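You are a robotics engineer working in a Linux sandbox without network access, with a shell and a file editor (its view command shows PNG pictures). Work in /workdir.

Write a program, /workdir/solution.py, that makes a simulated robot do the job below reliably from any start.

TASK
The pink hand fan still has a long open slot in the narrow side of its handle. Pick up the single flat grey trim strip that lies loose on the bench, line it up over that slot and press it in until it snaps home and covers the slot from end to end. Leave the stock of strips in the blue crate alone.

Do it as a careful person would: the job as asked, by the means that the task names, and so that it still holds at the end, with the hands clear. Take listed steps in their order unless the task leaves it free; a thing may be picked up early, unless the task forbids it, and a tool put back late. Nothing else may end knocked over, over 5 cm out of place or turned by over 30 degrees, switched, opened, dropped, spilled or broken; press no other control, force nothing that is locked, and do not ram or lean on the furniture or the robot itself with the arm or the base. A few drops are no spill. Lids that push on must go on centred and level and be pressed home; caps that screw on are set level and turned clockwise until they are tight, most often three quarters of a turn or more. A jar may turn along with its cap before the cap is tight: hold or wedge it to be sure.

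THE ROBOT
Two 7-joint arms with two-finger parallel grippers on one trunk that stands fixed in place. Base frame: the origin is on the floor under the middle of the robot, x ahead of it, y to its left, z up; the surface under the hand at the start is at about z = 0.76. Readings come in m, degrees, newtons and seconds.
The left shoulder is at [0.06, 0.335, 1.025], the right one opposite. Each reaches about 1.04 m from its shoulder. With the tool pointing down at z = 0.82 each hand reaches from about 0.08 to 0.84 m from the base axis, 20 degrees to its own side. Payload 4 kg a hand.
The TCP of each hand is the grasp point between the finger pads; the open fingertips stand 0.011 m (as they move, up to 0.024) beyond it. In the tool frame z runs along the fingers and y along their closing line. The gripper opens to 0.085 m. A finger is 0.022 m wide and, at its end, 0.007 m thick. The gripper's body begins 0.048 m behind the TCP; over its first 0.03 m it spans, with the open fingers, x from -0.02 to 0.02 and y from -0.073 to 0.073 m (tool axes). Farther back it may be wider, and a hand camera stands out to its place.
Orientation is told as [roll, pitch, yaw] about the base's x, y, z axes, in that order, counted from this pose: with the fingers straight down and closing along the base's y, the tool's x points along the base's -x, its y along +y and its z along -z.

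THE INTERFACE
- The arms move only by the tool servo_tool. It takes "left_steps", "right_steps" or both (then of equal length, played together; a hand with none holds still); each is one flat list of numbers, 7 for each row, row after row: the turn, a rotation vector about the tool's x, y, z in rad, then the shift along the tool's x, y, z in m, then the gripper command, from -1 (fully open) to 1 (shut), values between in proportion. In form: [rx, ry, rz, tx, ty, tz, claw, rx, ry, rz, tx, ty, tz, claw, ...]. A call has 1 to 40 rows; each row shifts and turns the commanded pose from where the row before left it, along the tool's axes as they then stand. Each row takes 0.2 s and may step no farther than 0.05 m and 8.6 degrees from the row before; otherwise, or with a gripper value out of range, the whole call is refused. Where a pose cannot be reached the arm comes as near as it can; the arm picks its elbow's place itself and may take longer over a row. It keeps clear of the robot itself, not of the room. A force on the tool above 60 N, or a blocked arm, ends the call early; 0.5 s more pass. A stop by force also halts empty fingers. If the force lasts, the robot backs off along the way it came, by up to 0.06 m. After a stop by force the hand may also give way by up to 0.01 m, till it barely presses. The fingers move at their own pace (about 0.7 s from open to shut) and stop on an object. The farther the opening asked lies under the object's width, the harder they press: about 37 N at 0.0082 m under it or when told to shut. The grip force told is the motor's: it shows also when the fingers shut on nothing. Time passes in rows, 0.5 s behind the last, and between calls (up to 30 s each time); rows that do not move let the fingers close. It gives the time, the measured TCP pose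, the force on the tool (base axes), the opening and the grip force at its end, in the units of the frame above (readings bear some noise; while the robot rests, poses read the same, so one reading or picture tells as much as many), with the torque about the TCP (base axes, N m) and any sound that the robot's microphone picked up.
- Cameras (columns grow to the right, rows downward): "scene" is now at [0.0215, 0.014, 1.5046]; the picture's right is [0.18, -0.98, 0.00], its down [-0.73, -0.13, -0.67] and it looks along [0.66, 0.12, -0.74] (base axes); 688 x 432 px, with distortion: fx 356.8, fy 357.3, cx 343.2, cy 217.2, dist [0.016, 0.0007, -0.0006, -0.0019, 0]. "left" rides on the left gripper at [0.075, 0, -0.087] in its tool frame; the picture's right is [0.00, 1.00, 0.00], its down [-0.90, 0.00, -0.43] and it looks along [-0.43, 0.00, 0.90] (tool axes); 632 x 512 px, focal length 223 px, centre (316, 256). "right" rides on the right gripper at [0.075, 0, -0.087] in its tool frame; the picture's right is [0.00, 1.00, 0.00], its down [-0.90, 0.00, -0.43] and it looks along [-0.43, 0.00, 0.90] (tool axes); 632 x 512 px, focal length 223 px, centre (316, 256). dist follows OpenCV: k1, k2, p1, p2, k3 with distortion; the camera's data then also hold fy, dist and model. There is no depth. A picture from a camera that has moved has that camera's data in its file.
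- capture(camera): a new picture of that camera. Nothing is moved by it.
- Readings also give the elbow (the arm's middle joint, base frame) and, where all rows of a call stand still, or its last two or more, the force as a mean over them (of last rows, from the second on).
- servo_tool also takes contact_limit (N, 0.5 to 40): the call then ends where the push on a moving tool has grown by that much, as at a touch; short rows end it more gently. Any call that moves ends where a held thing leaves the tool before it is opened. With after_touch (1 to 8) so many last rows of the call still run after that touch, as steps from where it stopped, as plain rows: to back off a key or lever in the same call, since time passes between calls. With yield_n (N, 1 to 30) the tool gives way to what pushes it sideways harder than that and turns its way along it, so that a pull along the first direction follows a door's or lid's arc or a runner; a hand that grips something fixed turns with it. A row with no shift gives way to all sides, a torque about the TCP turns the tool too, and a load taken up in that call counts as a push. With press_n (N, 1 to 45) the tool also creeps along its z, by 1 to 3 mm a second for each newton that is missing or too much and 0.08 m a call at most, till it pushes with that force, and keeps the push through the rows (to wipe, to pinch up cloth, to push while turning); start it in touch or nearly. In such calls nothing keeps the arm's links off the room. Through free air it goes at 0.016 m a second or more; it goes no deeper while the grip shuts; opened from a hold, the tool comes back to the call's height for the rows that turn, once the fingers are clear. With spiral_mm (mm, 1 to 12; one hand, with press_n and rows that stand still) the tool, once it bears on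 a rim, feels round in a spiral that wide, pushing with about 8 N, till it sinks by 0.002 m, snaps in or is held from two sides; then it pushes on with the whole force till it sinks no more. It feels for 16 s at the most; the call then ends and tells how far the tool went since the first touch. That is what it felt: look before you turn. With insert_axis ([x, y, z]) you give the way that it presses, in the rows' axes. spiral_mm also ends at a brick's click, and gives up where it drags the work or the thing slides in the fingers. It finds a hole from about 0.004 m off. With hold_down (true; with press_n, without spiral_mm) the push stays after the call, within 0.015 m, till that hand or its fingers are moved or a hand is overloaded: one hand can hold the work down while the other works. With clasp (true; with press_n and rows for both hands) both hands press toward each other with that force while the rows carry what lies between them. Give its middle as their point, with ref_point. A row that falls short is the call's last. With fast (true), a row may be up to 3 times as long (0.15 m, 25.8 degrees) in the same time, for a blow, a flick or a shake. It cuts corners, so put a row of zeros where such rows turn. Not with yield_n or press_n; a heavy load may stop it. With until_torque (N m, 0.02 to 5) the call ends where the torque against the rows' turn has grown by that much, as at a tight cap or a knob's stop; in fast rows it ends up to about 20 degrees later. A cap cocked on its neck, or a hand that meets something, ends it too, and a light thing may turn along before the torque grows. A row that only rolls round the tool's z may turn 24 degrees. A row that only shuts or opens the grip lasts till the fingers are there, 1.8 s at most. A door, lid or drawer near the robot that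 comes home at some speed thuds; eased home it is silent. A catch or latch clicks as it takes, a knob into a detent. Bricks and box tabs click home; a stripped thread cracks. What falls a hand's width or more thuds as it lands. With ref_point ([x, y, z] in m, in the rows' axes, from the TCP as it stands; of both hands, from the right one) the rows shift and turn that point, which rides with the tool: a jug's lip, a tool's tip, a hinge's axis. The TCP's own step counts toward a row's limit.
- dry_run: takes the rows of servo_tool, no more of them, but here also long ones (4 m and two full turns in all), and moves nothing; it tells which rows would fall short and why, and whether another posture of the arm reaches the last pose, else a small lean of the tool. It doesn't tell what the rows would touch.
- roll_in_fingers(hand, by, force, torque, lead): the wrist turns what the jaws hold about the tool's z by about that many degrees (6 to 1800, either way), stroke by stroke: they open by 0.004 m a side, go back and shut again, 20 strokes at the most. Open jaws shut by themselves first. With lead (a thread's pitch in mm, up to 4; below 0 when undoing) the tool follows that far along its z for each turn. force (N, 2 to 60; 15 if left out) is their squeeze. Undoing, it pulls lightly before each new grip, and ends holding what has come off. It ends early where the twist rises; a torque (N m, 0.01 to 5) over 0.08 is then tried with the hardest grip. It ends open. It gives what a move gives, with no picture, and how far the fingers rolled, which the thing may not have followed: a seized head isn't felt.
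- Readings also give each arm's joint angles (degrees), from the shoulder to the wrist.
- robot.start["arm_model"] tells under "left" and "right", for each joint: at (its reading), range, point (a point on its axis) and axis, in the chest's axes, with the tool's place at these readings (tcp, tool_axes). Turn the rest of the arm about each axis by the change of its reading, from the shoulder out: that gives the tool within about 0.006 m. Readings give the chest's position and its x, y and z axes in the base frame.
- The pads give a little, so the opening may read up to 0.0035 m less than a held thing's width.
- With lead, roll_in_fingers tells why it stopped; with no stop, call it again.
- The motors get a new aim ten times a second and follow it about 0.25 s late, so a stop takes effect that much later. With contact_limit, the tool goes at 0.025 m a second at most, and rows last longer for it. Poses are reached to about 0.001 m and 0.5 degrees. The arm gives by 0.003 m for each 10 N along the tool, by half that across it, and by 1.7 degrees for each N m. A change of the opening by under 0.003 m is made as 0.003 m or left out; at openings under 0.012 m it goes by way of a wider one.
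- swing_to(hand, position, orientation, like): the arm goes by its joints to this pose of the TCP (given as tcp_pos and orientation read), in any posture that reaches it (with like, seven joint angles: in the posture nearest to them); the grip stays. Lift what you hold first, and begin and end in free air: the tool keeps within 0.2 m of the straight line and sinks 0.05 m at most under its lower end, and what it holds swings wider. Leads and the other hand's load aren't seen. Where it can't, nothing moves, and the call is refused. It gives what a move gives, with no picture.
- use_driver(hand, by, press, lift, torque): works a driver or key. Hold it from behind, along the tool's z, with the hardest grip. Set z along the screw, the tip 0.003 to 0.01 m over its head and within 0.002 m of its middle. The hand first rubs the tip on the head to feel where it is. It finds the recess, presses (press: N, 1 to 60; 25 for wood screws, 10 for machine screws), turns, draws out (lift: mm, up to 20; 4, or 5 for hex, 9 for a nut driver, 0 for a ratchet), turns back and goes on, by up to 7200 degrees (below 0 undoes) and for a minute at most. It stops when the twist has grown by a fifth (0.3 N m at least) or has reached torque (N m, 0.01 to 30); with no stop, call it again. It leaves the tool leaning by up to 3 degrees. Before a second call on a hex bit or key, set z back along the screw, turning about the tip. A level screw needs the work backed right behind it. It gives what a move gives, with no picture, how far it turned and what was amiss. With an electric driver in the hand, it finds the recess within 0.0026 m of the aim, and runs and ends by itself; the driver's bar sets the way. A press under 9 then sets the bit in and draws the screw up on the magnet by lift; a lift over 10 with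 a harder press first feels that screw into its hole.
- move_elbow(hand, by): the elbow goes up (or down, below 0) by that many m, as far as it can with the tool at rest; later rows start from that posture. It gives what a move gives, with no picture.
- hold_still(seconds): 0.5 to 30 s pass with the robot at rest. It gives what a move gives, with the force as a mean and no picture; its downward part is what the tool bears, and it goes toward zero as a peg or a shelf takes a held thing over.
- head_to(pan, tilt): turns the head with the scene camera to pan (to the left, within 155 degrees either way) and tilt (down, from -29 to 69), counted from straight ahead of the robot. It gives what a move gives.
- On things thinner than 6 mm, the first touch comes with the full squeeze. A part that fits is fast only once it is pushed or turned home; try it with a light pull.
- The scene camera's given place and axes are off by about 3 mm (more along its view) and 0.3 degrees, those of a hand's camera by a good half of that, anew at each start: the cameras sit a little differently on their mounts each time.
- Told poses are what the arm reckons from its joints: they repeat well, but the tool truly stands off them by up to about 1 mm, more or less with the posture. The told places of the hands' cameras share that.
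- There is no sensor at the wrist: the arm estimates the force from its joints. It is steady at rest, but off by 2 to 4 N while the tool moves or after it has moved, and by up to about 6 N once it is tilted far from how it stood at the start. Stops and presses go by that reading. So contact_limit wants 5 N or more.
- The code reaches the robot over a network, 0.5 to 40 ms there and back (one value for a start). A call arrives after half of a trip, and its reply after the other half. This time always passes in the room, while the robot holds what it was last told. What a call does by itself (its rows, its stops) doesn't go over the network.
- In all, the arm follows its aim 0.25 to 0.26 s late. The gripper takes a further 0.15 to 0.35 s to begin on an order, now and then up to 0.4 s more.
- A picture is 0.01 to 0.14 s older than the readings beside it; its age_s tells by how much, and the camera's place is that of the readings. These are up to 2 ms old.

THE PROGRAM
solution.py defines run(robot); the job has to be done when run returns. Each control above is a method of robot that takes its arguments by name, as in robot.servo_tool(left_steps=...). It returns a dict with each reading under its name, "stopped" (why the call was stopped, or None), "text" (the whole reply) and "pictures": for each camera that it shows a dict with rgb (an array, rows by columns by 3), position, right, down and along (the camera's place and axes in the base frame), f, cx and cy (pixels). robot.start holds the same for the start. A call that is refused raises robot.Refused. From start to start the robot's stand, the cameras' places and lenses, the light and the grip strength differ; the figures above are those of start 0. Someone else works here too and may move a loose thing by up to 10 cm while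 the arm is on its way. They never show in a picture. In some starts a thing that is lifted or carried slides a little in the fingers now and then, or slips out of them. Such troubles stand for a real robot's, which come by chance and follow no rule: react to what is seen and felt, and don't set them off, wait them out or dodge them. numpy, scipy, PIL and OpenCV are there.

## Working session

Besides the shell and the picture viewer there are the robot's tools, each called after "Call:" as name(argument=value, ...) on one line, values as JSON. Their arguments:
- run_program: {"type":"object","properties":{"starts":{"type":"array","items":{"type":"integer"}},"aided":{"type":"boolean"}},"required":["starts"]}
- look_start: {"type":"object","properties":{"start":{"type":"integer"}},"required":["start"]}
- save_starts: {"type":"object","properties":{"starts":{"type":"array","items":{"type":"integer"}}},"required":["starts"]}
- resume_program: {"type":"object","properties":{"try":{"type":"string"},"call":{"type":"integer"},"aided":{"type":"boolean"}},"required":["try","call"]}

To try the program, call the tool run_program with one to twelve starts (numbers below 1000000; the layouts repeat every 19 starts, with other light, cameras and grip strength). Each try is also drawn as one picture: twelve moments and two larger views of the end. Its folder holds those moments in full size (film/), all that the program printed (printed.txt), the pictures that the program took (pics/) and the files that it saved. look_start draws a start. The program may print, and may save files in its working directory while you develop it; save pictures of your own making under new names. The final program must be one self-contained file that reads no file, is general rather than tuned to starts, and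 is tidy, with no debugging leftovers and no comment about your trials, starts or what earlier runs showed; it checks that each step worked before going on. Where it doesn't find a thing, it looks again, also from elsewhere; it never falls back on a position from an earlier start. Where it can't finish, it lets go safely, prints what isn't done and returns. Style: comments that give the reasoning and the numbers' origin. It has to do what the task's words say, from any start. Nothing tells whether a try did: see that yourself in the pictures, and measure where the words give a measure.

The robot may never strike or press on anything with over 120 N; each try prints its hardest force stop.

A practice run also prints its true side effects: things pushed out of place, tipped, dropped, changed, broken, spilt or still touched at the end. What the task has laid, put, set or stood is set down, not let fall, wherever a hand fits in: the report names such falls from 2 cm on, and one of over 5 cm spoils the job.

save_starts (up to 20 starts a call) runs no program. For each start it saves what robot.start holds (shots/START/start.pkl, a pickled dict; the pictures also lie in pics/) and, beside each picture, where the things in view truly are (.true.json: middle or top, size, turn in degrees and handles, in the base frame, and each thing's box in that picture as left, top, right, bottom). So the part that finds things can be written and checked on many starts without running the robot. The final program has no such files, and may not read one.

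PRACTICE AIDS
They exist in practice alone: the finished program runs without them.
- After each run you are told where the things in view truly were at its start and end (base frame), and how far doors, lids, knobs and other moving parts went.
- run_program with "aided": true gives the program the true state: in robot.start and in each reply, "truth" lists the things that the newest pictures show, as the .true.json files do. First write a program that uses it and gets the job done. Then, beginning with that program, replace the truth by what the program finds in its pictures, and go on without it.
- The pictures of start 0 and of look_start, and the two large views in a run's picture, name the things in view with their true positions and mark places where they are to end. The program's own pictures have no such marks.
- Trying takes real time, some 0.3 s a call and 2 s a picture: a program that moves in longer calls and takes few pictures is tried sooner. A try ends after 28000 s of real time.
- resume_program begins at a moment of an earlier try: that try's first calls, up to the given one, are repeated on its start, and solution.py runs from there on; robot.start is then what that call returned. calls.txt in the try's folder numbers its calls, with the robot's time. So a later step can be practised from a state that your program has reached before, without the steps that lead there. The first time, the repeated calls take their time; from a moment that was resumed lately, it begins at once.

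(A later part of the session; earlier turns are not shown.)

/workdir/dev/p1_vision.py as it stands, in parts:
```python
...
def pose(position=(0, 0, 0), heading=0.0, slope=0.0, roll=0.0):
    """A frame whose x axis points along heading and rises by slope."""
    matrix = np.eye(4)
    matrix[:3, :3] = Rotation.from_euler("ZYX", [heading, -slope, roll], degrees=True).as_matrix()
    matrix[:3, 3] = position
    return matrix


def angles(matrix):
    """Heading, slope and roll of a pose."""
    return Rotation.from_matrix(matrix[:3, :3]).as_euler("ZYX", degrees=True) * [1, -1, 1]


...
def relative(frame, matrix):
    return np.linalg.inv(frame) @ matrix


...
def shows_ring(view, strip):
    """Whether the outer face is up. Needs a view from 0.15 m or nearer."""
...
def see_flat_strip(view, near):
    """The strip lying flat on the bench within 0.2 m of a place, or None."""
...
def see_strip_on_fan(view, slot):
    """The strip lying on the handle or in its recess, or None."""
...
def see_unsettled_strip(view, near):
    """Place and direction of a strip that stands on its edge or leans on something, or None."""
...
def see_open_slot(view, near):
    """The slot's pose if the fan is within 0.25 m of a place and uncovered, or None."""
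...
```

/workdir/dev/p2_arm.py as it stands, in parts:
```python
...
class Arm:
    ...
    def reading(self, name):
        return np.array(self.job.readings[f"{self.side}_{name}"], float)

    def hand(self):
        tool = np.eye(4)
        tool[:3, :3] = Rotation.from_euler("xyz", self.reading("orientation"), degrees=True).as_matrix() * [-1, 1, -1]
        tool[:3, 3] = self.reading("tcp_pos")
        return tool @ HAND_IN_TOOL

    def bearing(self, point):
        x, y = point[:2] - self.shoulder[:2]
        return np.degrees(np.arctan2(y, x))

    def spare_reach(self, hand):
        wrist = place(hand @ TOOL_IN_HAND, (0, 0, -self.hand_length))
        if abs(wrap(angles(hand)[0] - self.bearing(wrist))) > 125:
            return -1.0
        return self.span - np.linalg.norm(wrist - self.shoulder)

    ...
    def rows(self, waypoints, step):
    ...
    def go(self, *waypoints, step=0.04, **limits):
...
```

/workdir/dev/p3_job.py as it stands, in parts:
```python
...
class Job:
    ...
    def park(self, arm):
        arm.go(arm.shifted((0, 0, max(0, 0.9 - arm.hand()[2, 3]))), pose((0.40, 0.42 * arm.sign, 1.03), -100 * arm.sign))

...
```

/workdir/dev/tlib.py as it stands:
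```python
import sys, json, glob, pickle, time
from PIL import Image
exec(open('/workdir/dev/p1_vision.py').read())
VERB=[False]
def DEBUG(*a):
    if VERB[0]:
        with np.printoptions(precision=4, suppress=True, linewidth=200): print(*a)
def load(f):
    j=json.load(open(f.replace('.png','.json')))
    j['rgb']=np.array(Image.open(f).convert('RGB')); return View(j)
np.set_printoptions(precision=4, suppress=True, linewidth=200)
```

View /workdir/runs/012_start1/film.png

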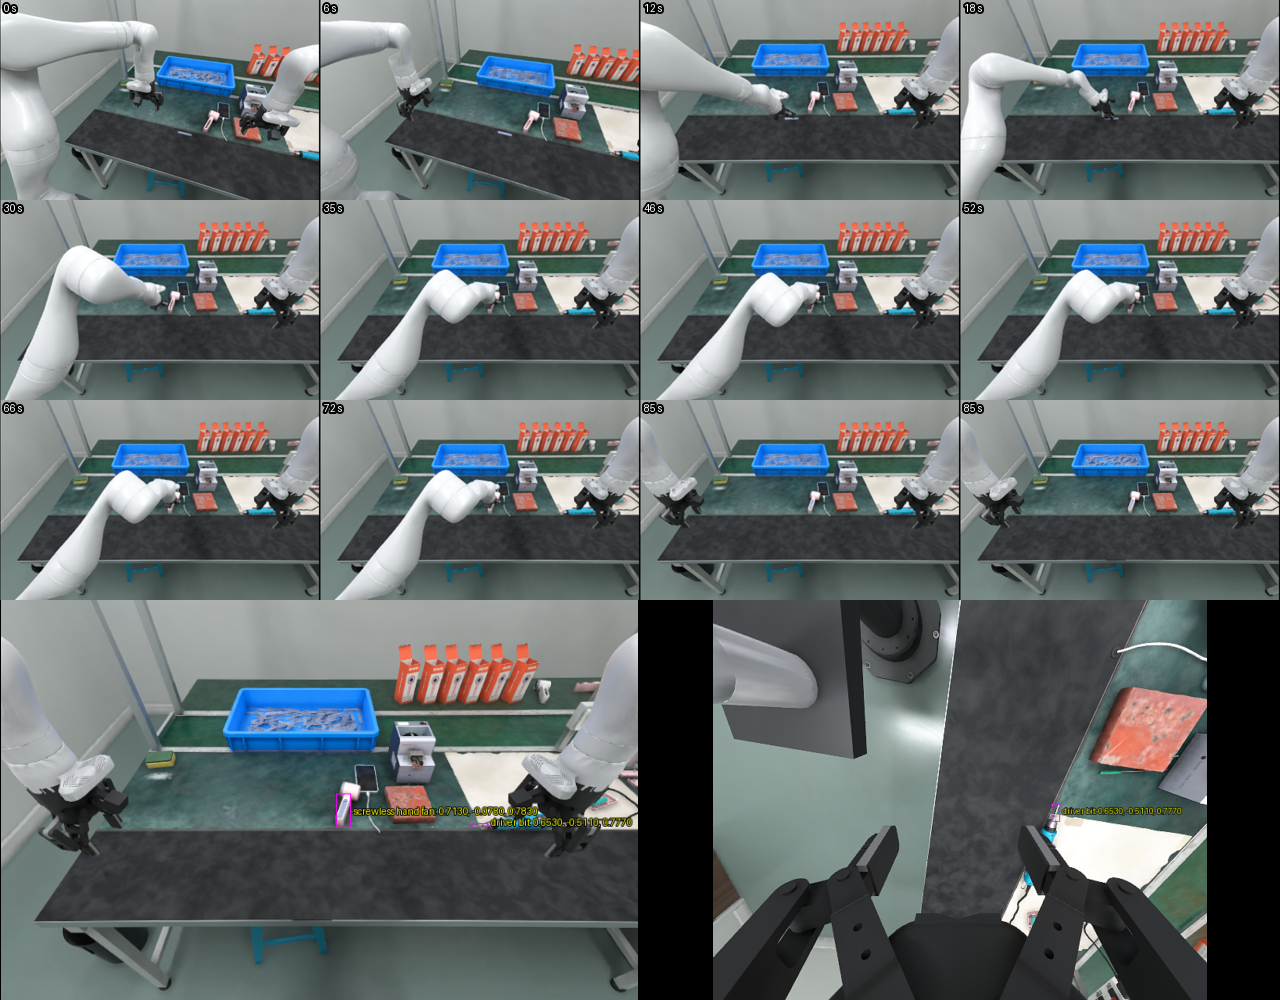

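```bash
cd /workdir; cat runs/012_start1/printed.txt; cat runs/012_start1/calls.txt | cut -c1-200; cat runs/013_start3/printed.txt; ls runs/013_start3 runs/013_start3/pics
```

```text
survey [(0.81, array([ 0.7  , -0.073])), (0.56, array([ 0.769, -0.202])), (0.88, array([0.619, 0.05 ])), (0.69, array([0.307, 0.086]))]
  strip? 0.91 1.0 -174 [0.6216 0.0486 0.7613] [90.1334 -0.0229 -0.0178]
plan left [ 0. 32.  0.]
  strip? 0.92 1.0 -147 [0.6197 0.048  0.7623] [90.2277 -0.0093 -0.001 ]
  close 1.0 [0.6201 0.0485 0.762 ] [-89.8826   0.0435  -0.0163]
  stopped: stopped in row 17 (left hand): the force on the tool changed by as much as was asked; the 
  touch [0.6202 0.0485 0.7607] [0.3 0.6 0.6]
  stopped: stopped in row 5 (left hand): the force on the tool changed by as much as was asked; the c
  touch [0.6201 0.0486 0.7607] [0.  0.9 0.3]
  down 0.9621212121212122 [ 0.8012 -0.1753  1.0021]
  width 0.0145 29.7
  held 1.0 [ 0.55 -1.06 -0.17  0.02 -1.16 -0.    0.23]
  slot? 0.79 0.97 [ 0.7038 -0.0757  0.8025] [-17.969    3.2036  -0.043 ]
  held 0.95 [-0.84  0.4   0.09 -0.01 -0.76 -0.01  0.13]
  handle 0.94 [ 0.63 -0.26 -0.45  0.22  0.   -0.   -0.15]
  strip  0.86 [ 0.36  0.05 -1.51  0.09 -0.01 -0.    0.01]
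  miss [-0.68 -0.36  5.56] [-0.22  0.23 -0.05]
  landed 11 [ 0.2107  0.1445 -0.4534]
  handle 0.98 [ 0.12  0.12 -0.41  1.59  0.01  0.   -0.07]
  strip  0.81 [-0.05  0.09 -0.57  0.21 -0.03 -0.   -0.2 ]
  miss [0.31 0.02 0.15] [-1.8  -0.28  0.11]
  landed 4 [0.1907 0.0865 0.2484]
  handle 0.98 [-0.11  0.3   0.04 -1.31  0.   -0.   -0.06]
  strip  0.99 [-0.09 -0.02 -0.82  0.09 -0.01  0.   -0.11]
  miss [ 0.13 -0.21  0.27] [1.4  0.12 0.05]
  landed 8 [ 0.022  -0.0208  0.1528]
  handle 0.98 [-0.47  0.02 -0.03 -0.34  0.   -0.   -0.1 ]
  strip  0.78 [-0.23  0.09 -0.56 -0.09 -0.02  0.   -0.27]
  miss [ 0.41 -0.04  0.17] [ 0.44 -0.28 -0.02]
  landed 2 [-0.1452  0.1495  0.178 ]
  handle 0.98 [ 0.07 -0.01  0.28  0.02  0.01 -0.   -0.07]
  strip  0.81 [-0.06  0.11 -0.32 -0.01 -0.02 -0.   -0.24]
  miss [-0.29  0.16 -0.22] [-0.11  0.31  0.19]
inspect 0.96 0.76 [-0.4  -0.28  0.22] [-0.13 -0.01  0.  ]
  stopped: stopped in row 15 (left hand): the force on the tool changed by as much as was asked; the 
  touch [ 0.7045 -0.0769  0.804 ] [1.2 0.3 2.9]
  stopped: stopped in row 6 (left hand): the force on the tool changed by as much as was asked; the c
  touch [ 0.7044 -0.0761  0.8043] [0.8 0.7 2.7]
  press [-1.1  0.8  1.5] [ 0.7044 -0.0761  0.8043]
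  press [-1.4  1.4  5.6] [ 0.7046 -0.0765  0.8042]
  press [-2.3  1.6  9.4] [ 0.7048 -0.0767  0.804 ]
  press [-3.   2.5 13.5] [ 0.7048 -0.0771  0.8036]
  press [-4.6  2.5 17.8] [ 0.7049 -0.0771  0.8034]
  press [-4.7  3.  20.5] [ 0.705  -0.0771  0.8033]
  heard snap 76.9
  press [-4.4  3.  23.1] [ 0.7046 -0.0767  0.8025]
inspect 0.98 0.9 [-0.23 -0.02  0.09] [-0.26 -0.01  0.  ]
snapped True
1 2.9 s servo_tool
2 5.6 s servo_tool
3 6.8 s head_to
4 6.8 s capture
5 12.2 s servo_tool
6 12.2 s capture
7 15.0 s servo_tool
8 15.0 s capture
9 16.6 s servo_tool
10 16.6 s capture
11 17.9 s servo_tool
12 21.9 s servo_tool
13 23.4 s servo_tool
14 23.4 s capture
15 24.1 s servo_tool
16 25.4 s servo_tool
17 26.5 s servo_tool
18 26.5 s capture
19 29.8 s servo_tool
20 29.8 s capture
21 32.4 s servo_tool
22 32.4 s capture
23 33.3 s servo_tool
24 34.2 s servo_tool
25 35.1 s servo_tool
26 36.0 s servo_tool
27 37.0 s servo_tool
28 37.9 s servo_tool
29 38.8 s servo_tool
30 39.7 s servo_tool
31 40.6 s servo_tool
32 41.7 s servo_tool
33 42.6 s servo_tool
34 43.5 s servo_tool
35 43.5 s capture
36 44.4 s servo_tool
37 45.3 s servo_tool
38 46.2 s servo_tool
39 47.1 s servo_tool
40 47.1 s capture
41 48.1 s servo_tool
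42 49.0 s servo_tool
43 49.9 s servo_tool
44 50.8 s servo_tool
45 51.7 s servo_tool
46 52.6 s servo_tool
47 53.5 s servo_tool
48 54.4 s servo_tool
49 54.4 s capture
50 55.4 s servo_tool
51 56.3 s servo_tool
52 56.3 s capture
53 57.9 s servo_tool
54 59.2 s servo_tool
55 60.5 s servo_tool
56 60.5 s capture
57 61.8 s servo_tool
58 62.5 s servo_tool
59 66.1 s servo_tool
60 67.9 s servo_tool
61 69.4 s servo_tool
62 70.9 s servo_tool
63 72.4 s servo_tool
64 73.9 s servo_tool
65 75.4 s servo_tool
66 76.9 s servo_tool
67 79.6 s servo_tool
68 80.9 s servo_tool
69 80.9 s capture
70 85.2 s servo_tool
survey [(0.79, array([ 0.811, -0.082])), (0.54, array([ 1.036, -0.316])), (0.81, array([0.727, 0.044])), (0.66, array([0.37 , 0.065]))]
   TRUE screwless hand fan [0.813, -0.079, 0.783] -18.0 3 [0.76, 0.806]
   TRUE trim strip [0.72, 0.05, 0.761] -90.0 0 [0.76, 0.762]
  strip? 0.88 1.0 -153 [0.7206 0.05   0.7595] [90.1273  0.0161 -0.0067]
plan left [ 0. 32.  0.]
   TRUE screwless hand fan [0.813, -0.079, 0.783] -18.0 3 [0.76, 0.806]
   TRUE trim strip [0.72, 0.05, 0.761] -90.0 0 [0.76, 0.762]
  strip? 0.87 1.0 -153 [0.7208 0.0489 0.7596] [90.173  -0.0236 -0.0049]
   TRUE screwless hand fan [0.813, -0.079, 0.783] -18.0 3 [0.76, 0.806]
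   TRUE trim strip [0.72, 0.05, 0.761] -90.0 0 [0.76, 0.762]
  close 1.0 [0.7202 0.0489 0.7596] [-89.8046  -0.0725   0.0201]
  stopped: stopped in row 14 (left hand): the force on the tool changed by as much as was asked; the 
  touch [0.7208 0.0489 0.76  ] [ 3.  -0.4  1.3]
  stopped: stopped in row 6 (left hand): the force on the tool changed by as much as was asked; the c
  touch [0.7207 0.0491 0.76  ] [2.7 0.5 1.7]
   TRUE screwless hand fan [0.813, -0.079, 0.783] -18.0 3 [0.76, 0.806]
   TRUE trim strip [0.72, 0.05, 0.761] -90.0 0 [0.76, 0.762]
  down 1.0 [ 0.0693 -0.2677 -0.2554]
  width 0.0143 19.2
   TRUE screwless hand fan [0.813, -0.079, 0.783] -18.0 3 [0.76, 0.806]
   TRUE trim strip [0.72, 0.05, 0.772] -90.0 1 [0.771, 0.773]
  held 1.0 [-0.21  0.82  0.69  0.03  1.62  0.    0.16]
  stopped: stopped in row 12 (left hand): the held thing left the tool; the commanded pose is now the
   TRUE screwless hand fan [0.813, -0.079, 0.783] -18.0 3 [0.76, 0.806]
   TRUE trim strip [0.782, -0.015, 0.767] -17.0 90 [0.76, 0.774]
  slot? 0.78 0.96 [ 0.8031 -0.0746  0.8003] [-17.8805   3.2018  -0.0481]
Traceback (most recent call last):
  File "solution.py", line 516, in run
    Job(robot).work()
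    ~~~~~~~~~~~~~~~^^
  File "solution.py", line 507, in work
    self.seat(arm, grip)
    ~~~~~~~~~^^^^^^^^^^^
  File "solution.py", line 458, in seat
    raise Unfinished("lost")
<run_path>.Unfinished: lost
runs/013_start3:
calls.txt
film
film.png
pics
printed.txt
solution.py

runs/013_start3/pics:
000_left.json
000_left.png
000_right.json
000_right.png
000_scene.json
000_scene.png
005_scene.json
005_scene.png
008_left.json
008_left.png
010_left.json
010_left.png
013_left.json
013_left.png
018_left.json
018_left.png
022_left.json
022_left.png
025_left.json
025_left.png
```

```bash
cd /workdir; cat > dev/t3.py <<'EOF'
exec(open('dev/tlib.py').read())
VERB[0]=True
print('on edge')
for f in ['runs/014_start3/pics/028_left.png','runs/014_start3/pics/030_left.png','runs/014_start3/pics/033_left.png','runs/013_start3/pics/025_left.png']:
    v=load(f); print(f, v.position)
    near=pose((0.77,0,0.762))
    print(' flat', see_flat_strip(v,near) is not None)
    slot=see_open_slot(v,pose((0.8,-0.07,0.8)))
    if slot is not None: print(' onfan', see_strip_on_fan(v,slot))
    see_unsettled_strip(v,near)
print('flipped')
for f in ['runs/019_start1/pics/037_left.png','runs/019_start1/pics/039_left.png','runs/019_start1/pics/044_left.png']:
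    v=load(f); print(f, v.position)
    st=see_flat_strip(v,pose((0.54,0.16,0.762)))
    if st is not None: print(shows_ring(v,st))
print('no unsettled strip')
X={0:0.8031,1:0.7031,2:0.7531}
for s in (2,4,6,9):
    fs=sorted(glob.glob(f'runs/013_start{s}/pics/*_left.png'))
    slot=pose((X[s%3],-0.0755,0.8024),-18,3.2)
    for f in fs[1:3]+fs[6:7]:
        v=load(f); print(f)
        see_unsettled_strip(v,slot); print(see_strip_on_fan(v,slot))
EOF
python3 dev/t3.py
```

```text
on edge
runs/014_start3/pics/028_left.png [ 0.7942 -0.0205  0.9865]
  flat? 0.49 [ 0.8475 -0.092   0.762 ] 156.0
    fit 132 grey 0.33 [ 1.69 -3.07  1.4   6.44  0.07  0.02  1.39]
    fit 132 tint 0.55 [ 0.97 -1.61  2.21  2.58 -0.09 -0.03 -1.62]
    cutout [ 1. -1.]
  flat? 0.4 [ 0.9405 -0.1295  0.762 ] 68.00000000000001
    fit 132 grey 0.39 [ -5.42 -15.3  -16.82   3.01   0.12  -0.02  -0.69]
    fit 132 tint 0.31 [ -2.19  -8.67 -11.41   3.31   0.07  -0.03   0.09]
    cutout [-4.  1.]
  flat? 0.31 [ 0.783  -0.0125  0.762 ] 164.0
 flat False
  fan? 0.79 [ 0.8    -0.072   0.8024] -19.999999999999993
    fit 120 grey 0.92 [ -0.65  -2.62 -10.26   0.71   0.    -0.     0.32]
  on fan? 0.44 [ 0.8141 -0.0515  0.7941] 162.0
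 onfan None
  unsettled? 0.79 [ 0.784  -0.015   0.7743] 164.0
runs/014_start3/pics/030_left.png [0.8165 0.0487 0.9556]
  flat? 0.48 [ 0.846  -0.1115  0.762 ] 152.0
    fit 132 grey 0.35 [ 1.59  1.8   0.17  6.72 -0.04 -0.02 -0.38]
    fit 132 tint 0.53 [ 1.44  3.39 -1.82  7.79  0.07  0.02  0.17]
    cutout [3. 1.]
  flat? 0.44 [ 0.801  -0.0905  0.762 ] 160.0
    fit 132 grey 0.38 [-4.52 -1.87  1.22 -0.27 -0.01 -0.01 -0.33]
    fit 132 tint 0.11 [-0.23 -0.07  2.12 -0.61 -0.02 -0.   -0.19]
    cutout [-0.  1.]
  flat? 0.44 [ 0.939  -0.1565  0.762 ] 68.00000000000001
    fit 132 grey 0.38 [ 0.17 -1.57 -0.83  2.17  0.03  0.02  0.1 ]
    fit 132 tint 0.28 [ 0.3  -1.38 -1.03  1.56  0.03  0.04  0.12]
    cutout [-28.  -0.]
 flat False
  fan? 0.73 [ 0.802  -0.072   0.8024] -19.999999999999993
    fit 120 grey 0.96 [-0.5  -1.69 -2.67  2.09 -0.01  0.01 -0.03]
  on fan? 0.52 [ 0.8141 -0.0345  0.8017] 162.0
 onfan None
  unsettled? 0.48 [ 0.798  -0.082   0.7743] 160.0
  unsettled? 0.46 [ 0.839  -0.094   0.7812] 152.0
runs/014_start3/pics/033_left.png [ 0.7743 -0.0869  0.9952]
  flat? 0.49 [ 0.783 -0.011  0.762] 164.0
    fit 132 grey 0.38 [-0.38 -2.44 -3.12  3.5  -0.03  0.04 -1.22]
    fit 132 tint 0.27 [ 0.73  1.24  3.15 -0.87  0.01  0.03 -0.82]
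    cutout [ 3. -4.]
  flat? 0.39 [ 0.9195 -0.2     0.762 ] 88.0
  flat? 0.38 [ 0.846 -0.092  0.762] 172.0
 flat False
  fan? 0.81 [ 0.798  -0.072   0.8024] -19.999999999999993
    fit 120 grey 0.97 [-0.45  0.25 -1.99 -0.25  0.    0.    0.03]
  on fan? 0.48 [ 0.7857 -0.0297  0.8024] 162.0
 onfan None
  unsettled? 0.69 [ 0.781  -0.015   0.7743] 164.0
runs/013_start3/pics/025_left.png [ 0.7908 -0.0173  0.9652]
  flat? 0.48 [ 0.8505 -0.095   0.762 ] 156.0
    fit 132 grey 0.5 [-1.82  3.39 -7.87  5.03  0.14  0.05  1.43]
    fit 132 tint 0.53 [-2.21  1.84 -7.2   5.43  0.02 -0.   -0.77]
    cutout [-1.  0.]
  flat? 0.38 [ 0.945 -0.134  0.762] 68.00000000000001
  flat? 0.3 [ 0.7815 -0.0125  0.762 ] 160.0
 flat False
  fan? 0.78 [ 0.8    -0.072   0.8024] -19.999999999999993
    fit 120 grey 0.96 [ 0.15 -0.5  -2.09  0.87  0.    0.    0.01]
  on fan? 0.46 [ 0.8151 -0.0496  0.8023] 162.0
 onfan None
  unsettled? 0.74 [ 0.784  -0.015   0.7743] 164.0
flipped
runs/019_start1/pics/037_left.png [0.5412 0.1606 0.9697]
  flat? 0.91 [0.5395 0.152  0.762 ] 76.0
    fit 132 grey 1.0 [-0.69  0.13 -0.21 -0.78 -0.05  0.    0.3 ]
    cutout [154.  -1.]
    ring 0.001
False
runs/019_start1/pics/039_left.png [0.5428 0.1661 0.913 ]
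  flat? 0.88 [0.5395 0.152  0.762 ] 76.0
    fit 132 grey 1.0 [-0.43  0.34  0.39 -0.74  0.   -0.02  0.2 ]
    cutout [174.  -0.]
    ring 0.003
False
runs/019_start1/pics/044_left.png [0.5417 0.1639 0.8993]
  flat? 0.84 [0.5395 0.152  0.762 ] 76.0
    fit 132 grey 1.0 [-0.8   0.45 -0.03 -0.61  0.02 -0.01  0.38]
    cutout [175.   2.]
    ring 0.001
False
no unsettled strip
runs/013_start2/pics/008_left.png
  unsettled? 0.41 [ 0.7621 -0.0805  0.7743] 162.0
  unsettled? 0.86 [0.6681 0.0555 0.7812] 89.99999999999999
  on fan? 0.42 [ 0.8401 -0.0745  0.8044] 147.0
None
runs/013_start2/pics/010_left.png
  unsettled? 0.44 [ 0.8981 -0.2035  0.7743] 0.0
  unsettled? 0.86 [0.6721 0.0515 0.7812] 89.99999999999999
  on fan? 0.42 [ 0.8401 -0.0755  0.8044] 147.0
None
runs/013_start2/pics/025_left.png
  unsettled? 0.38 [ 0.7581 -0.0725  0.7743] 162.0
  unsettled? 0.46 [0.6841 0.0105 0.7812] 158.0
  on fan? 0.56 [ 0.7161 -0.0035  0.8044] 159.0
None
runs/013_start4/pics/008_left.png
  unsettled? 0.48 [ 0.7131 -0.0825  0.7743] 162.0
  unsettled? 0.87 [0.6181 0.0545 0.7812] 89.99999999999999
  on fan? 0.48 [ 0.7331 -0.0785  0.8044] 153.0
None
runs/013_start4/pics/010_left.png
  unsettled? 0.46 [ 0.7071 -0.0785  0.7743] 162.0
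  unsettled? 0.84 [0.6201 0.0525 0.7812] 89.99999999999999
  on fan? 0.42 [ 0.7081 -0.0945  0.8044] 159.0
None
runs/013_start4/pics/025_left.png
  unsettled? 0.49 [ 0.8501 -0.2005  0.7743] 0.0
  unsettled? 0.44 [0.6341 0.0115 0.7812] 156.0
  on fan? 0.55 [ 0.6791 -0.0065  0.8044] 159.0
None
runs/013_start6/pics/008_left.png
  unsettled? 0.46 [ 0.8101 -0.0815  0.7743] 160.0
  unsettled? 0.86 [0.7181 0.0545 0.7812] 89.99999999999999
  on fan? 0.41 [ 0.8301 -0.0765  0.8044] 153.0
None
runs/013_start6/pics/010_left.png
  unsettled? 0.55 [ 0.9531 -0.1995  0.7743] 0.0
  unsettled? 0.84 [0.7201 0.0515 0.7812] 89.99999999999999
  on fan? 0.43 [ 0.8091 -0.0435  0.8044] 162.0
None
runs/013_start6/pics/025_left.png
  unsettled? 0.41 [ 0.9471 -0.2015  0.7743] 0.0
  unsettled? 0.44 [ 0.7991 -0.0125  0.7812] 162.0
  on fan? 0.56 [ 0.7921 -0.0075  0.8044] 159.0
None
runs/013_start9/pics/008_left.png
  unsettled? 0.5 [ 0.8091 -0.0785  0.7743] 162.0
  unsettled? 0.86 [0.7161 0.0555 0.7812] 89.99999999999999
  on fan? 0.47 [ 0.8281 -0.0765  0.8044] 153.0
None
runs/013_start9/pics/010_left.png
  unsettled? 0.61 [ 0.9531 -0.1975  0.7743] 0.0
  on fan? 0.43 [ 0.8281 -0.0755  0.8044] 153.0
None
runs/013_start9/pics/025_left.png
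  unsettled? 0.53 [ 0.9531 -0.2025  0.7743] 0.0
  unsettled? 0.45 [0.7321 0.0035 0.7812] 158.0
  on fan? 0.57 [ 0.7791 -0.0155  0.8044] 159.0
None
```

View /workdir/runs/014_start3/pics/030_left.png

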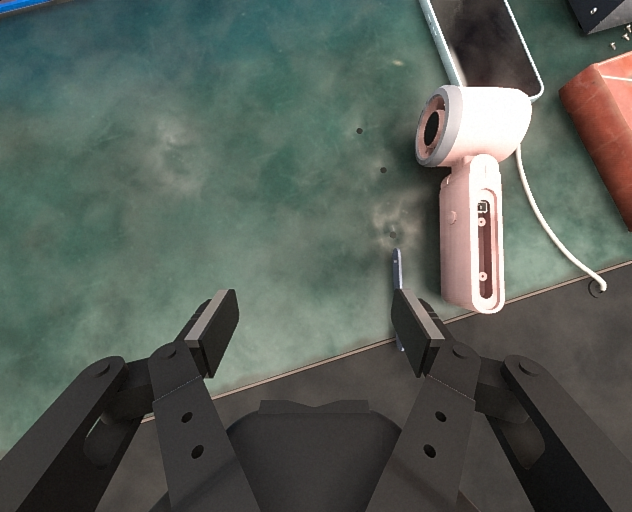

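```bash
cd /workdir; cat > dev/debug.py <<'EOF'


def DEBUG(*a):
    with np.printoptions(precision=4, suppress=True, linewidth=200):
        print(*a)
EOF
cat > dev/x2.py <<'EOF'

def run(robot):
    job = Job(robot)
    for arm in job.arms: job.park(arm)
    for arm in job.arms:
        print(arm.side, "park", arm.reading("joint angles"))
        for k,(p, lean) in enumerate((((0.66, 0.02*arm.sign, 0.86), 32), ((0.55, 0.15*arm.sign, 0.86), 50))):
            b = arm.bearing(np.array(p))
            for direction in (1, -1):
                arm.go(pose(p, b, lean))
                for d in range(20, 141, 20):
                    target = pose(p, b + direction * d, lean)
                    if k == 0 and d in (20, 100):
                        r = robot.dry_run(**{arm.side + "_steps": [float(v) for row in arm.rows([target], 0.04) for v in row]})
                        print({k_: v for k_, v in r.items() if k_ != "pictures"})
                    arm.go(target)
                    miss = relative(target, arm.hand())
                    DEBUG(arm.side, p, lean, direction * d, "spare", round(arm.spare_reach(target), 3), "miss", round(np.linalg.norm(miss[:3, 3]) * 1e3, 1), angles(miss).round(1), arm.reading("joint angles"))
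                    if np.linalg.norm(miss[:3, 3]) > 0.01 or np.abs(angles(miss)).max() > 5: break
        job.park(arm)
EOF
cat dev/p1_vision.py dev/debug.py dev/p2_arm.py dev/p3_job.py dev/x2.py > solution.py
```

```text
(no output)
```

Call:
run_program(starts=[1], aided=true)

```text
start 1: the program ran to its end; ended at 101 s after 72 calls; force stops 0; side effects: none; picture: runs/020_start1/film.png
truly, at the start (base frame, m): screwless hand fan middle [0.713, -0.079, 0.783], turned -18.0 degrees; charging cable middle [0.714, -0.17, 0.763]; trim strip middle [0.62, 0.05, 0.761], turned -90.0 degrees; red work block middle [0.75, -0.3, 0.775], turned -88.0 degrees; small screwdriver middle [0.791, -0.375, 0.764], turned -78.0 degrees; fan head middle [0.797, -0.106, 0.788], turned to 0.0 degrees (shut 0.0, open 80.0); driver bit middle [0.653, -0.511, 0.777], turned to -0.0 degrees (shut 0.0, open 360.0); charging plug middle [0.81, -0.171, 0.765], turned -91.0 degrees
truly, at the end (base frame, m): screwless hand fan middle [0.713, -0.079, 0.783], turned -18.0 degrees; trim strip middle [0.62, 0.05, 0.761], turned -90.0 degrees; charging cable middle [0.714, -0.17, 0.763]; fan head middle [0.797, -0.106, 0.788], turned to 0.0 degrees (shut 0.0, open 80.0); red work block middle [0.75, -0.3, 0.775], turned -88.0 degrees; charging plug middle [0.81, -0.171, 0.765], turned -91.0 degrees; small screwdriver middle [0.791, -0.375, 0.764], turned -78.0 degrees; phone middle [0.893, -0.174, 0.765], turned -91.0 degrees; driver bit middle [0.653, -0.511, 0.777], turned to -0.0 degrees (shut 0.0, open 360.0)
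truly, parts that move: fan head turns from 0 (shut) to 80 (open) degrees: 0 at the start, 0 to 0 on the way, 0 at the end; driver bit turns from 0 (shut) to 360 (open) degrees: -0 at the start, -0 to -0 on the way, -0 at the end
1.0, 'tilt': 90, 'foot_top_z': [0.762, 0.768]}, {'name': 'phone', 'centre': [0.893, -0.174, 0.765], 'size': [0.077, 0.01, 0.152], 'yaw': -91.0, 'tilt': 90, 'foot_top_z': [0.76, 0.77]}, {'name': 'red work block', 'centre': [0.75, -0.3, 0.775], 'size': [0.135, 0.151, 0.03], 'yaw': -88.0, 'tilt': 0, 'foot_top_z': [0.76, 0.79]}, {'name': 'small screwdriver', 'centre': [0.791, -0.375, 0.764], 'size': [0.01, 0.009, 0.155], 'yaw': -78.0, 'tilt': 90, 'foot_top_z': [0.76, 0.769]}, {'name': 'screw feeder', 'centre': [0.955, -0.341, 0.836], 'size': [0.126, 0.181, 0.152], 'yaw': -90.0, 'tilt': 0, 'foot_top_z': [0.76, 0.912]}]}
right (0.66, -0.02, 0.86) 32 -100 spare -0.003 miss 0.7 [ 0.2  0.1 -0.1] [  42.6   77.1   36.     7.5   -4.   106.5 -103.8]
right (0.66, -0.02, 0.86) 32 -120 spare -1.0 miss 0.7 [15.7  1.1  9.8] [  41.    78.9   36.8    2.1   -5.5  110.1 -105.4]
right (0.55, -0.15, 0.86) 50 20 spare 0.425 miss 0.7 [ 0.2 -0.3 -0.2] [ 40.8  40.1  52.6 134.2  61.8 -63.9 -39.1]
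right (0.55, -0.15, 0.86) 50 40 spare 0.359 miss 0.4 [-0.1  0.1  0. ] [ 28.4  43.7  49.9 122.1  82.1 -76.  -35.6]
right (0.55, -0.15, 0.86) 50 60 spare 0.276 miss 0.9 [ 0.3  0.1 -0. ] [ 21.3  49.   47.1 105.6  96.7 -86.9 -33.5]
right (0.55, -0.15, 0.86) 50 80 spare 0.191 miss 0.6 [-0.2  0.  -0. ] [ 17.5  55.1  44.3  87.2 106.7 -97.5 -32.5]
right (0.55, -0.15, 0.86) 50 100 spare 0.113 miss 1.0 [0.1 0.2 0.1] [  12.5   60.7   35.2   66.3  118.1 -105.4  -32.4]
right (0.55, -0.15, 0.86) 50 120 spare -1.0 miss 0.5 [ 0.2  0.  -0.1] [   9.6   67.6   24.6   43.9  130.  -115.1  -32.9]
right (0.55, -0.15, 0.86) 50 140 spare -1.0 miss 2.0 [-5.  -0.2 -6. ] [  -0.1   75.3  -28.8   27.6  174.6 -117.6  -45.8]
right (0.55, -0.15, 0.86) 50 -20 spare 0.425 miss 1.0 [0.2 0.2 0. ] [ 58.   33.3  29.4 134.6 -27.1 -29.   -9. ]
right (0.55, -0.15, 0.86) 50 -40 spare 0.359 miss 1.2 [-0.1 -0.1 -0.1] [ 88.5  52.9  66.7 123.  -52.9   3.9 -13.4]
right (0.55, -0.15, 0.86) 50 -60 spare 0.276 miss 0.4 [-0.1  0.1  0.2] [ 92.3  73.7  85.7 107.2 -43.2  38.8 -43.8]
right (0.55, -0.15, 0.86) 50 -80 spare 0.191 miss 1.0 [-0.   0.  -0.3] [ 84.5  81.1  90.8  88.3 -36.8  65.3 -65.5]
right (0.55, -0.15, 0.86) 50 -100 spare 0.113 miss 1.1 [0.1 0.2 0.1] [ 73.5  83.2  91.4  68.3 -34.2  88.  -83.4]
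right (0.55, -0.15, 0.86) 50 -120 spare -1.0 miss 0.9 [ 0.1 -0.1  0.1] [  59.3   84.    90.8   46.3  -37.3  109.9 -100.8]
right (0.55, -0.15, 0.86) 50 -140 spare -1.0 miss 0.8 [ 5.1 -0.1  6. ] [  43.2   74.8   39.6   29.2   -2.1  117.4 -129.7]
```

```bash
cd /workdir; grep -v "^{" runs/020_start1/printed.txt | cut -c1-160; grep "^{" runs/020_start1/printed.txt | cut -c1-700 | sed -n '2p;8p'; grep "^{" runs/020_start1/printed.txt | head -1 | grep -o "'truth.*" | tr '}' '\n' | cut -c1-220
```

```text
left park [-18.3   6.   -5.5  98.6   0.6  75.3 112.7]
left (0.66, 0.02, 0.86) 32 20 spare 0.197 miss 0.3 [-0.2  0.2  0.1] [ 52.1  43.2  31.4  88.7 -18.5  23.4 -10.8]
left (0.66, 0.02, 0.86) 32 40 spare 0.162 miss 0.6 [ 0.4 -0.1 -0.1] [ 63.4  51.7  48.7  80.7 -22.   37.  -33.4]
left (0.66, 0.02, 0.86) 32 60 spare 0.111 miss 0.5 [-0.2  0.2 -0. ] [ 65.5  60.5  57.8  67.3 -22.3  55.1 -55.6]
left (0.66, 0.02, 0.86) 32 80 spare 0.054 miss 1.0 [0.1 0.1 0.3] [ 59.8  68.2  61.5  47.  -23.6  77.3 -76.9]
left (0.66, 0.02, 0.86) 32 100 spare -0.001 miss 1.1 [-0.2  0.2 -0.3] [  45.7   76.7   60.9   12.6  -27.1  104.6 -100.6]
left (0.66, 0.02, 0.86) 32 120 spare -1.0 miss 0.5 [-15.6   1.2  -9.9] [  41.6   78.9   62.8    2.1  -31.1  110.6 -104.9]
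left (0.66, 0.02, 0.86) 32 -20 spare 0.197 miss 0.9 [ 0.   0.2 -0.2] [ 14.1  41.5 -10.9  87.4 -18.1  23.8  42.1]
left (0.66, 0.02, 0.86) 32 -40 spare 0.162 miss 1.0 [ 0.3 -0.2  0. ] [  5.1  46.9 -20.3  78.1 -16.1  37.1  62. ]
left (0.66, 0.02, 0.86) 32 -60 spare 0.111 miss 0.5 [-0.3  0.1  0.1] [  1.6  54.2 -26.5  64.5 -11.2  54.2  78. ]
left (0.66, 0.02, 0.86) 32 -80 spare 0.054 miss 1.1 [ 0.  -0.1 -0.2] [  4.1  63.5 -29.1  44.   -6.3  75.8  91.3]
left (0.66, 0.02, 0.86) 32 -100 spare -0.001 miss 1.0 [0.1 0.  0.1] [ 13.5  79.6 -28.9   3.2  -2.3 108.2 105.4]
left (0.66, 0.02, 0.86) 32 -120 spare -1.0 miss 1.7 [16.3  1.4 10.2] [ 13.8  80.1 -28.9   2.   -2.2 109.3 106.1]
left (0.55, 0.15, 0.86) 50 20 spare 0.427 miss 1.0 [-0.1  0.   0.3] [ -3.6  48.4 -58.9 132.1 -59.7 -71.6  43.8]
left (0.55, 0.15, 0.86) 50 40 spare 0.361 miss 1.1 [-0.  -0.1 -0.3] [  8.1  50.6 -56.6 120.7 -77.5 -82.4  36.8]
left (0.55, 0.15, 0.86) 50 60 spare 0.278 miss 1.3 [-0.2 -0.1  0.4] [ 16.2  55.2 -53.8 103.5 -91.7 -92.9  34. ]
left (0.55, 0.15, 0.86) 50 80 spare 0.193 miss 0.4 [ 0.3  0.  -0.1] [  21.1   59.5  -49.8   86.1 -101.8 -100.9   30.9]
left (0.55, 0.15, 0.86) 50 100 spare 0.115 miss 0.1 [ 0.1  0.2 -0.1] [  27.4   62.6  -37.6   66.  -115.5 -105.6   31.6]
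left (0.55, 0.15, 0.86) 50 120 spare -1.0 miss 0.3 [-0.1 -0.2 -0.1] [  30.5   68.7  -26.6   43.9 -128.1 -114.6   32.7]
left (0.55, 0.15, 0.86) 50 140 spare -1.0 miss 2.2 [-4.3  0.1 -5.4] [  41.3   74.1   30.5   29.1 -175.1 -117.7   46.6]
left (0.55, 0.15, 0.86) 50 -20 spare 0.427 miss 0.7 [-0.2 -0.1 -0.2] [-21.6  36.2 -33.3 132.   27.5 -26.1  12.3]
left (0.55, 0.15, 0.86) 50 -40 spare 0.361 miss 0.1 [0.1 0.4 0.1] [-46.8  57.3 -65.  119.6  50.7   4.7  19.4]
left (0.55, 0.15, 0.86) 50 -60 spare 0.278 miss 0.9 [-0.1  0.   0. ] [-48.6  76.  -82.3 102.9  42.3  38.9  48.5]
left (0.55, 0.15, 0.86) 50 -80 spare 0.193 miss 1.1 [ 0.3  0.1 -0.1] [-40.6  82.9 -87.9  84.1  37.   64.7  68.4]
left (0.55, 0.15, 0.86) 50 -100 spare 0.115 miss 1.5 [-0.1  0.2  0.1] [-29.4  85.5 -90.2  64.3  36.   88.   85.8]
left (0.55, 0.15, 0.86) 50 -120 spare -1.0 miss 0.7 [-0.1  0.   0.1] [-14.8  85.5 -88.3  41.4  37.8 109.7 104.4]
left (0.55, 0.15, 0.86) 50 -140 spare -1.0 miss 0.3 [ 4.2 -0.9  5.8] [ -3.   78.2 -50.1  27.1  12.4 117.7 128.8]
right park [-54.9  10.1 -48.9  97.6   7.9  75.9 104.5]
right (0.66, -0.02, 0.86) 32 20 spare 0.195 miss 0.9 [-0.3  0.2 -0.2] [  4.5  44.3 -28.   86.9  13.1  23.1  16.3]
right (0.66, -0.02, 0.86) 32 40 spare 0.16 miss 0.4 [ 0.2  0.  -0.1] [ -5.9  52.9 -43.6  77.8  15.7  36.7  39.8]
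right (0.66, -0.02, 0.86) 32 60 spare 0.109 miss 1.6 [-0.1  0.   0.3] [ -7.7  61.9 -53.1  63.7  18.4  55.3  59.8]
right (0.66, -0.02, 0.86) 32 80 spare 0.053 miss 0.4 [ 0.2  0.1 -0.1] [ -2.6  69.4 -56.6  44.4  20.1  76.2  80. ]
right (0.66, -0.02, 0.86) 32 100 spare -0.003 miss 1.3 [ 0.1  0.  -0.1] [ 14.   80.8 -54.9   1.1  23.6 109.  105. ]
right (0.66, -0.02, 0.86) 32 120 spare -1.0 miss 0.7 [-16.5   1.4 -10.3] [ 14.2  80.8 -54.8   1.1  23.7 109.2 105.4]
right (0.66, -0.02, 0.86) 32 -20 spare 0.195 miss 1.1 [ 0.3  0.3 -0.1] [ 41.1  40.9  12.3  88.3  14.7  22.9 -37.9]
right (0.66, -0.02, 0.86) 32 -40 spare 0.16 miss 1.5 [ 0.2 -0.2  0.3] [ 51.5  45.9  24.4  79.8  10.8  35.8 -57.1]
right (0.66, -0.02, 0.86) 32 -60 spare 0.109 miss 0.5 [-0.3  0.3 -0.3] [ 55.7  53.7  31.8  66.1   6.5  53.6 -74.2]
right (0.66, -0.02, 0.86) 32 -80 spare 0.053 miss 0.6 [0.2 0.  0.1] [ 53.3  61.9  35.   47.6   1.6  74.  -88. ]
right (0.66, -0.02, 0.86) 32 -100 spare -0.003 miss 0.7 [ 0.2  0.1 -0.1] [  42.6   77.1   36.     7.5   -4.   106.5 -103.8]
right (0.66, -0.02, 0.86) 32 -120 spare -1.0 miss 0.7 [15.7  1.1  9.8] [  41.    78.9   36.8    2.1   -5.5  110.1 -105.4]
right (0.55, -0.15, 0.86) 50 20 spare 0.425 miss 0.7 [ 0.2 -0.3 -0.2] [ 40.8  40.1  52.6 134.2  61.8 -63.9 -39.1]
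right (0.55, -0.15, 0.86) 50 40 spare 0.359 miss 0.4 [-0.1  0.1  0. ] [ 28.4  43.7  49.9 122.1  82.1 -76.  -35.6]
right (0.55, -0.15, 0.86) 50 60 spare 0.276 miss 0.9 [ 0.3  0.1 -0. ] [ 21.3  49.   47.1 105.6  96.7 -86.9 -33.5]
right (0.55, -0.15, 0.86) 50 80 spare 0.191 miss 0.6 [-0.2  0.  -0. ] [ 17.5  55.1  44.3  87.2 106.7 -97.5 -32.5]
right (0.55, -0.15, 0.86) 50 100 spare 0.113 miss 1.0 [0.1 0.2 0.1] [  12.5   60.7   35.2   66.3  118.1 -105.4  -32.4]
right (0.55, -0.15, 0.86) 50 120 spare -1.0 miss 0.5 [ 0.2  0.  -0.1] [   9.6   67.6   24.6   43.9  130.  -115.1  -32.9]
right (0.55, -0.15, 0.86) 50 140 spare -1.0 miss 2.0 [-5.  -0.2 -6. ] [  -0.1   75.3  -28.8   27.6  174.6 -117.6  -45.8]
right (0.55, -0.15, 0.86) 50 -20 spare 0.425 miss 1.0 [0.2 0.2 0. ] [ 58.   33.3  29.4 134.6 -27.1 -29.   -9. ]
right (0.55, -0.15, 0.86) 50 -40 spare 0.359 miss 1.2 [-0.1 -0.1 -0.1] [ 88.5  52.9  66.7 123.  -52.9   3.9 -13.4]
right (0.55, -0.15, 0.86) 50 -60 spare 0.276 miss 0.4 [-0.1  0.1  0.2] [ 92.3  73.7  85.7 107.2 -43.2  38.8 -43.8]
right (0.55, -0.15, 0.86) 50 -80 spare 0.191 miss 1.0 [-0.   0.  -0.3] [ 84.5  81.1  90.8  88.3 -36.8  65.3 -65.5]
right (0.55, -0.15, 0.86) 50 -100 spare 0.113 miss 1.1 [0.1 0.2 0.1] [ 73.5  83.2  91.4  68.3 -34.2  88.  -83.4]
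right (0.55, -0.15, 0.86) 50 -120 spare -1.0 miss 0.9 [ 0.1 -0.1  0.1] [  59.3   84.    90.8   46.3  -37.3  109.9 -100.8]
right (0.55, -0.15, 0.86) 50 -140 spare -1.0 miss 0.8 [ 5.1 -0.1  6. ] [  43.2   74.8   39.6   29.2   -2.1  117.4 -129.7]
{'stopped': None, 'text': 'every row is in reach', 'every row is in reach': '', 'truth': [{'name': 'screwless hand fan', 'centre': [0.713, -0.079, 0.783], 'size': [0.113, 0.024, 0.04], 'yaw': -18.0, 'tilt': 3, 'foot_top_z': [0.76, 0.806]}, {'name': 'trim strip', 'centre': [0.62, 0.05, 0.761], 'size': [0.085, 0.014, 0.002], 'yaw': -90.0, 'tilt': 0, 'foot_top_z': [0.76, 0.762]}, {'name': 'fan head', 'centre': [0.797, -0.106, 0.788], 'handles': [[0.798, -0.106, 0.788]], 'moves': 'turns', 'axis': [0.05, -0.02, -1.0], 'pivot': [0.759, -0.093, 0.786], 'now': 0.0, 'shut_open': [0.0, 80.0]}, {'name': 'charging cable', 'centre': [0.714, -0.17, 0.763], 'corners': [[0.794, -0.171, 0.765], [0.794, -0.17
{'stopped': None, 'text': 'every row is in reach', 'every row is in reach': '', 'truth': [{'name': 'screwless hand fan', 'centre': [0.713, -0.079, 0.783], 'size': [0.113, 0.024, 0.04], 'yaw': -18.0, 'tilt': 3, 'foot_top_z': [0.76, 0.806]}, {'name': 'trim strip', 'centre': [0.62, 0.05, 0.761], 'size': [0.085, 0.014, 0.002], 'yaw': -90.0, 'tilt': 0, 'foot_top_z': [0.76, 0.762]}, {'name': 'fan head', 'centre': [0.797, -0.106, 0.788], 'handles': [[0.798, -0.106, 0.788]], 'moves': 'turns', 'axis': [0.05, -0.02, -1.0], 'pivot': [0.759, -0.093, 0.786], 'now': 0.0, 'shut_open': [0.0, 80.0]}, {'name': 'charging cable', 'centre': [0.714, -0.17, 0.763], 'corners': [[0.794, -0.171, 0.765], [0.794, -0.17
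'truth': [{'name': 'screwless hand fan', 'centre': [0.713, -0.079, 0.783], 'size': [0.113, 0.024, 0.04], 'yaw': -18.0, 'tilt': 3, 'foot_top_z': [0.76, 0.806]
, {'name': 'trim strip', 'centre': [0.62, 0.05, 0.761], 'size': [0.085, 0.014, 0.002], 'yaw': -90.0, 'tilt': 0, 'foot_top_z': [0.76, 0.762]
, {'name': 'fan head', 'centre': [0.797, -0.106, 0.788], 'handles': [[0.798, -0.106, 0.788]], 'moves': 'turns', 'axis': [0.05, -0.02, -1.0], 'pivot': [0.759, -0.093, 0.786], 'now': 0.0, 'shut_open': [0.0, 80.0]
, {'name': 'charging cable', 'centre': [0.714, -0.17, 0.763], 'corners': [[0.794, -0.171, 0.765], [0.794, -0.171, 0.765], [0.636, -0.188, 0.764], [0.636, -0.188, 0.764]], 'top_z': 0.767
, {'name': 'charging plug', 'centre': [0.81, -0.171, 0.765], 'size': [0.01, 0.006, 0.028], 'yaw': -91.0, 'tilt': 90, 'foot_top_z': [0.762, 0.768]
, {'name': 'phone', 'centre': [0.893, -0.174, 0.765], 'size': [0.077, 0.01, 0.152], 'yaw': -91.0, 'tilt': 90, 'foot_top_z': [0.76, 0.77]
, {'name': 'red work block', 'centre': [0.75, -0.3, 0.775], 'size': [0.135, 0.151, 0.03], 'yaw': -88.0, 'tilt': 0, 'foot_top_z': [0.76, 0.79]
, {'name': 'driver bit', 'centre': [0.653, -0.511, 0.777], 'moves': 'turns', 'axis': [-0.08, 1.0, -0.01], 'pivot': [0.652, -0.506, 0.777], 'now': -0.0, 'shut_open': [0.0, 360.0]
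, {'name': 'small screwdriver', 'centre': [0.791, -0.375, 0.764], 'size': [0.01, 0.009, 0.155], 'yaw': -78.0, 'tilt': 90, 'foot_top_z': [0.76, 0.769]
]
```

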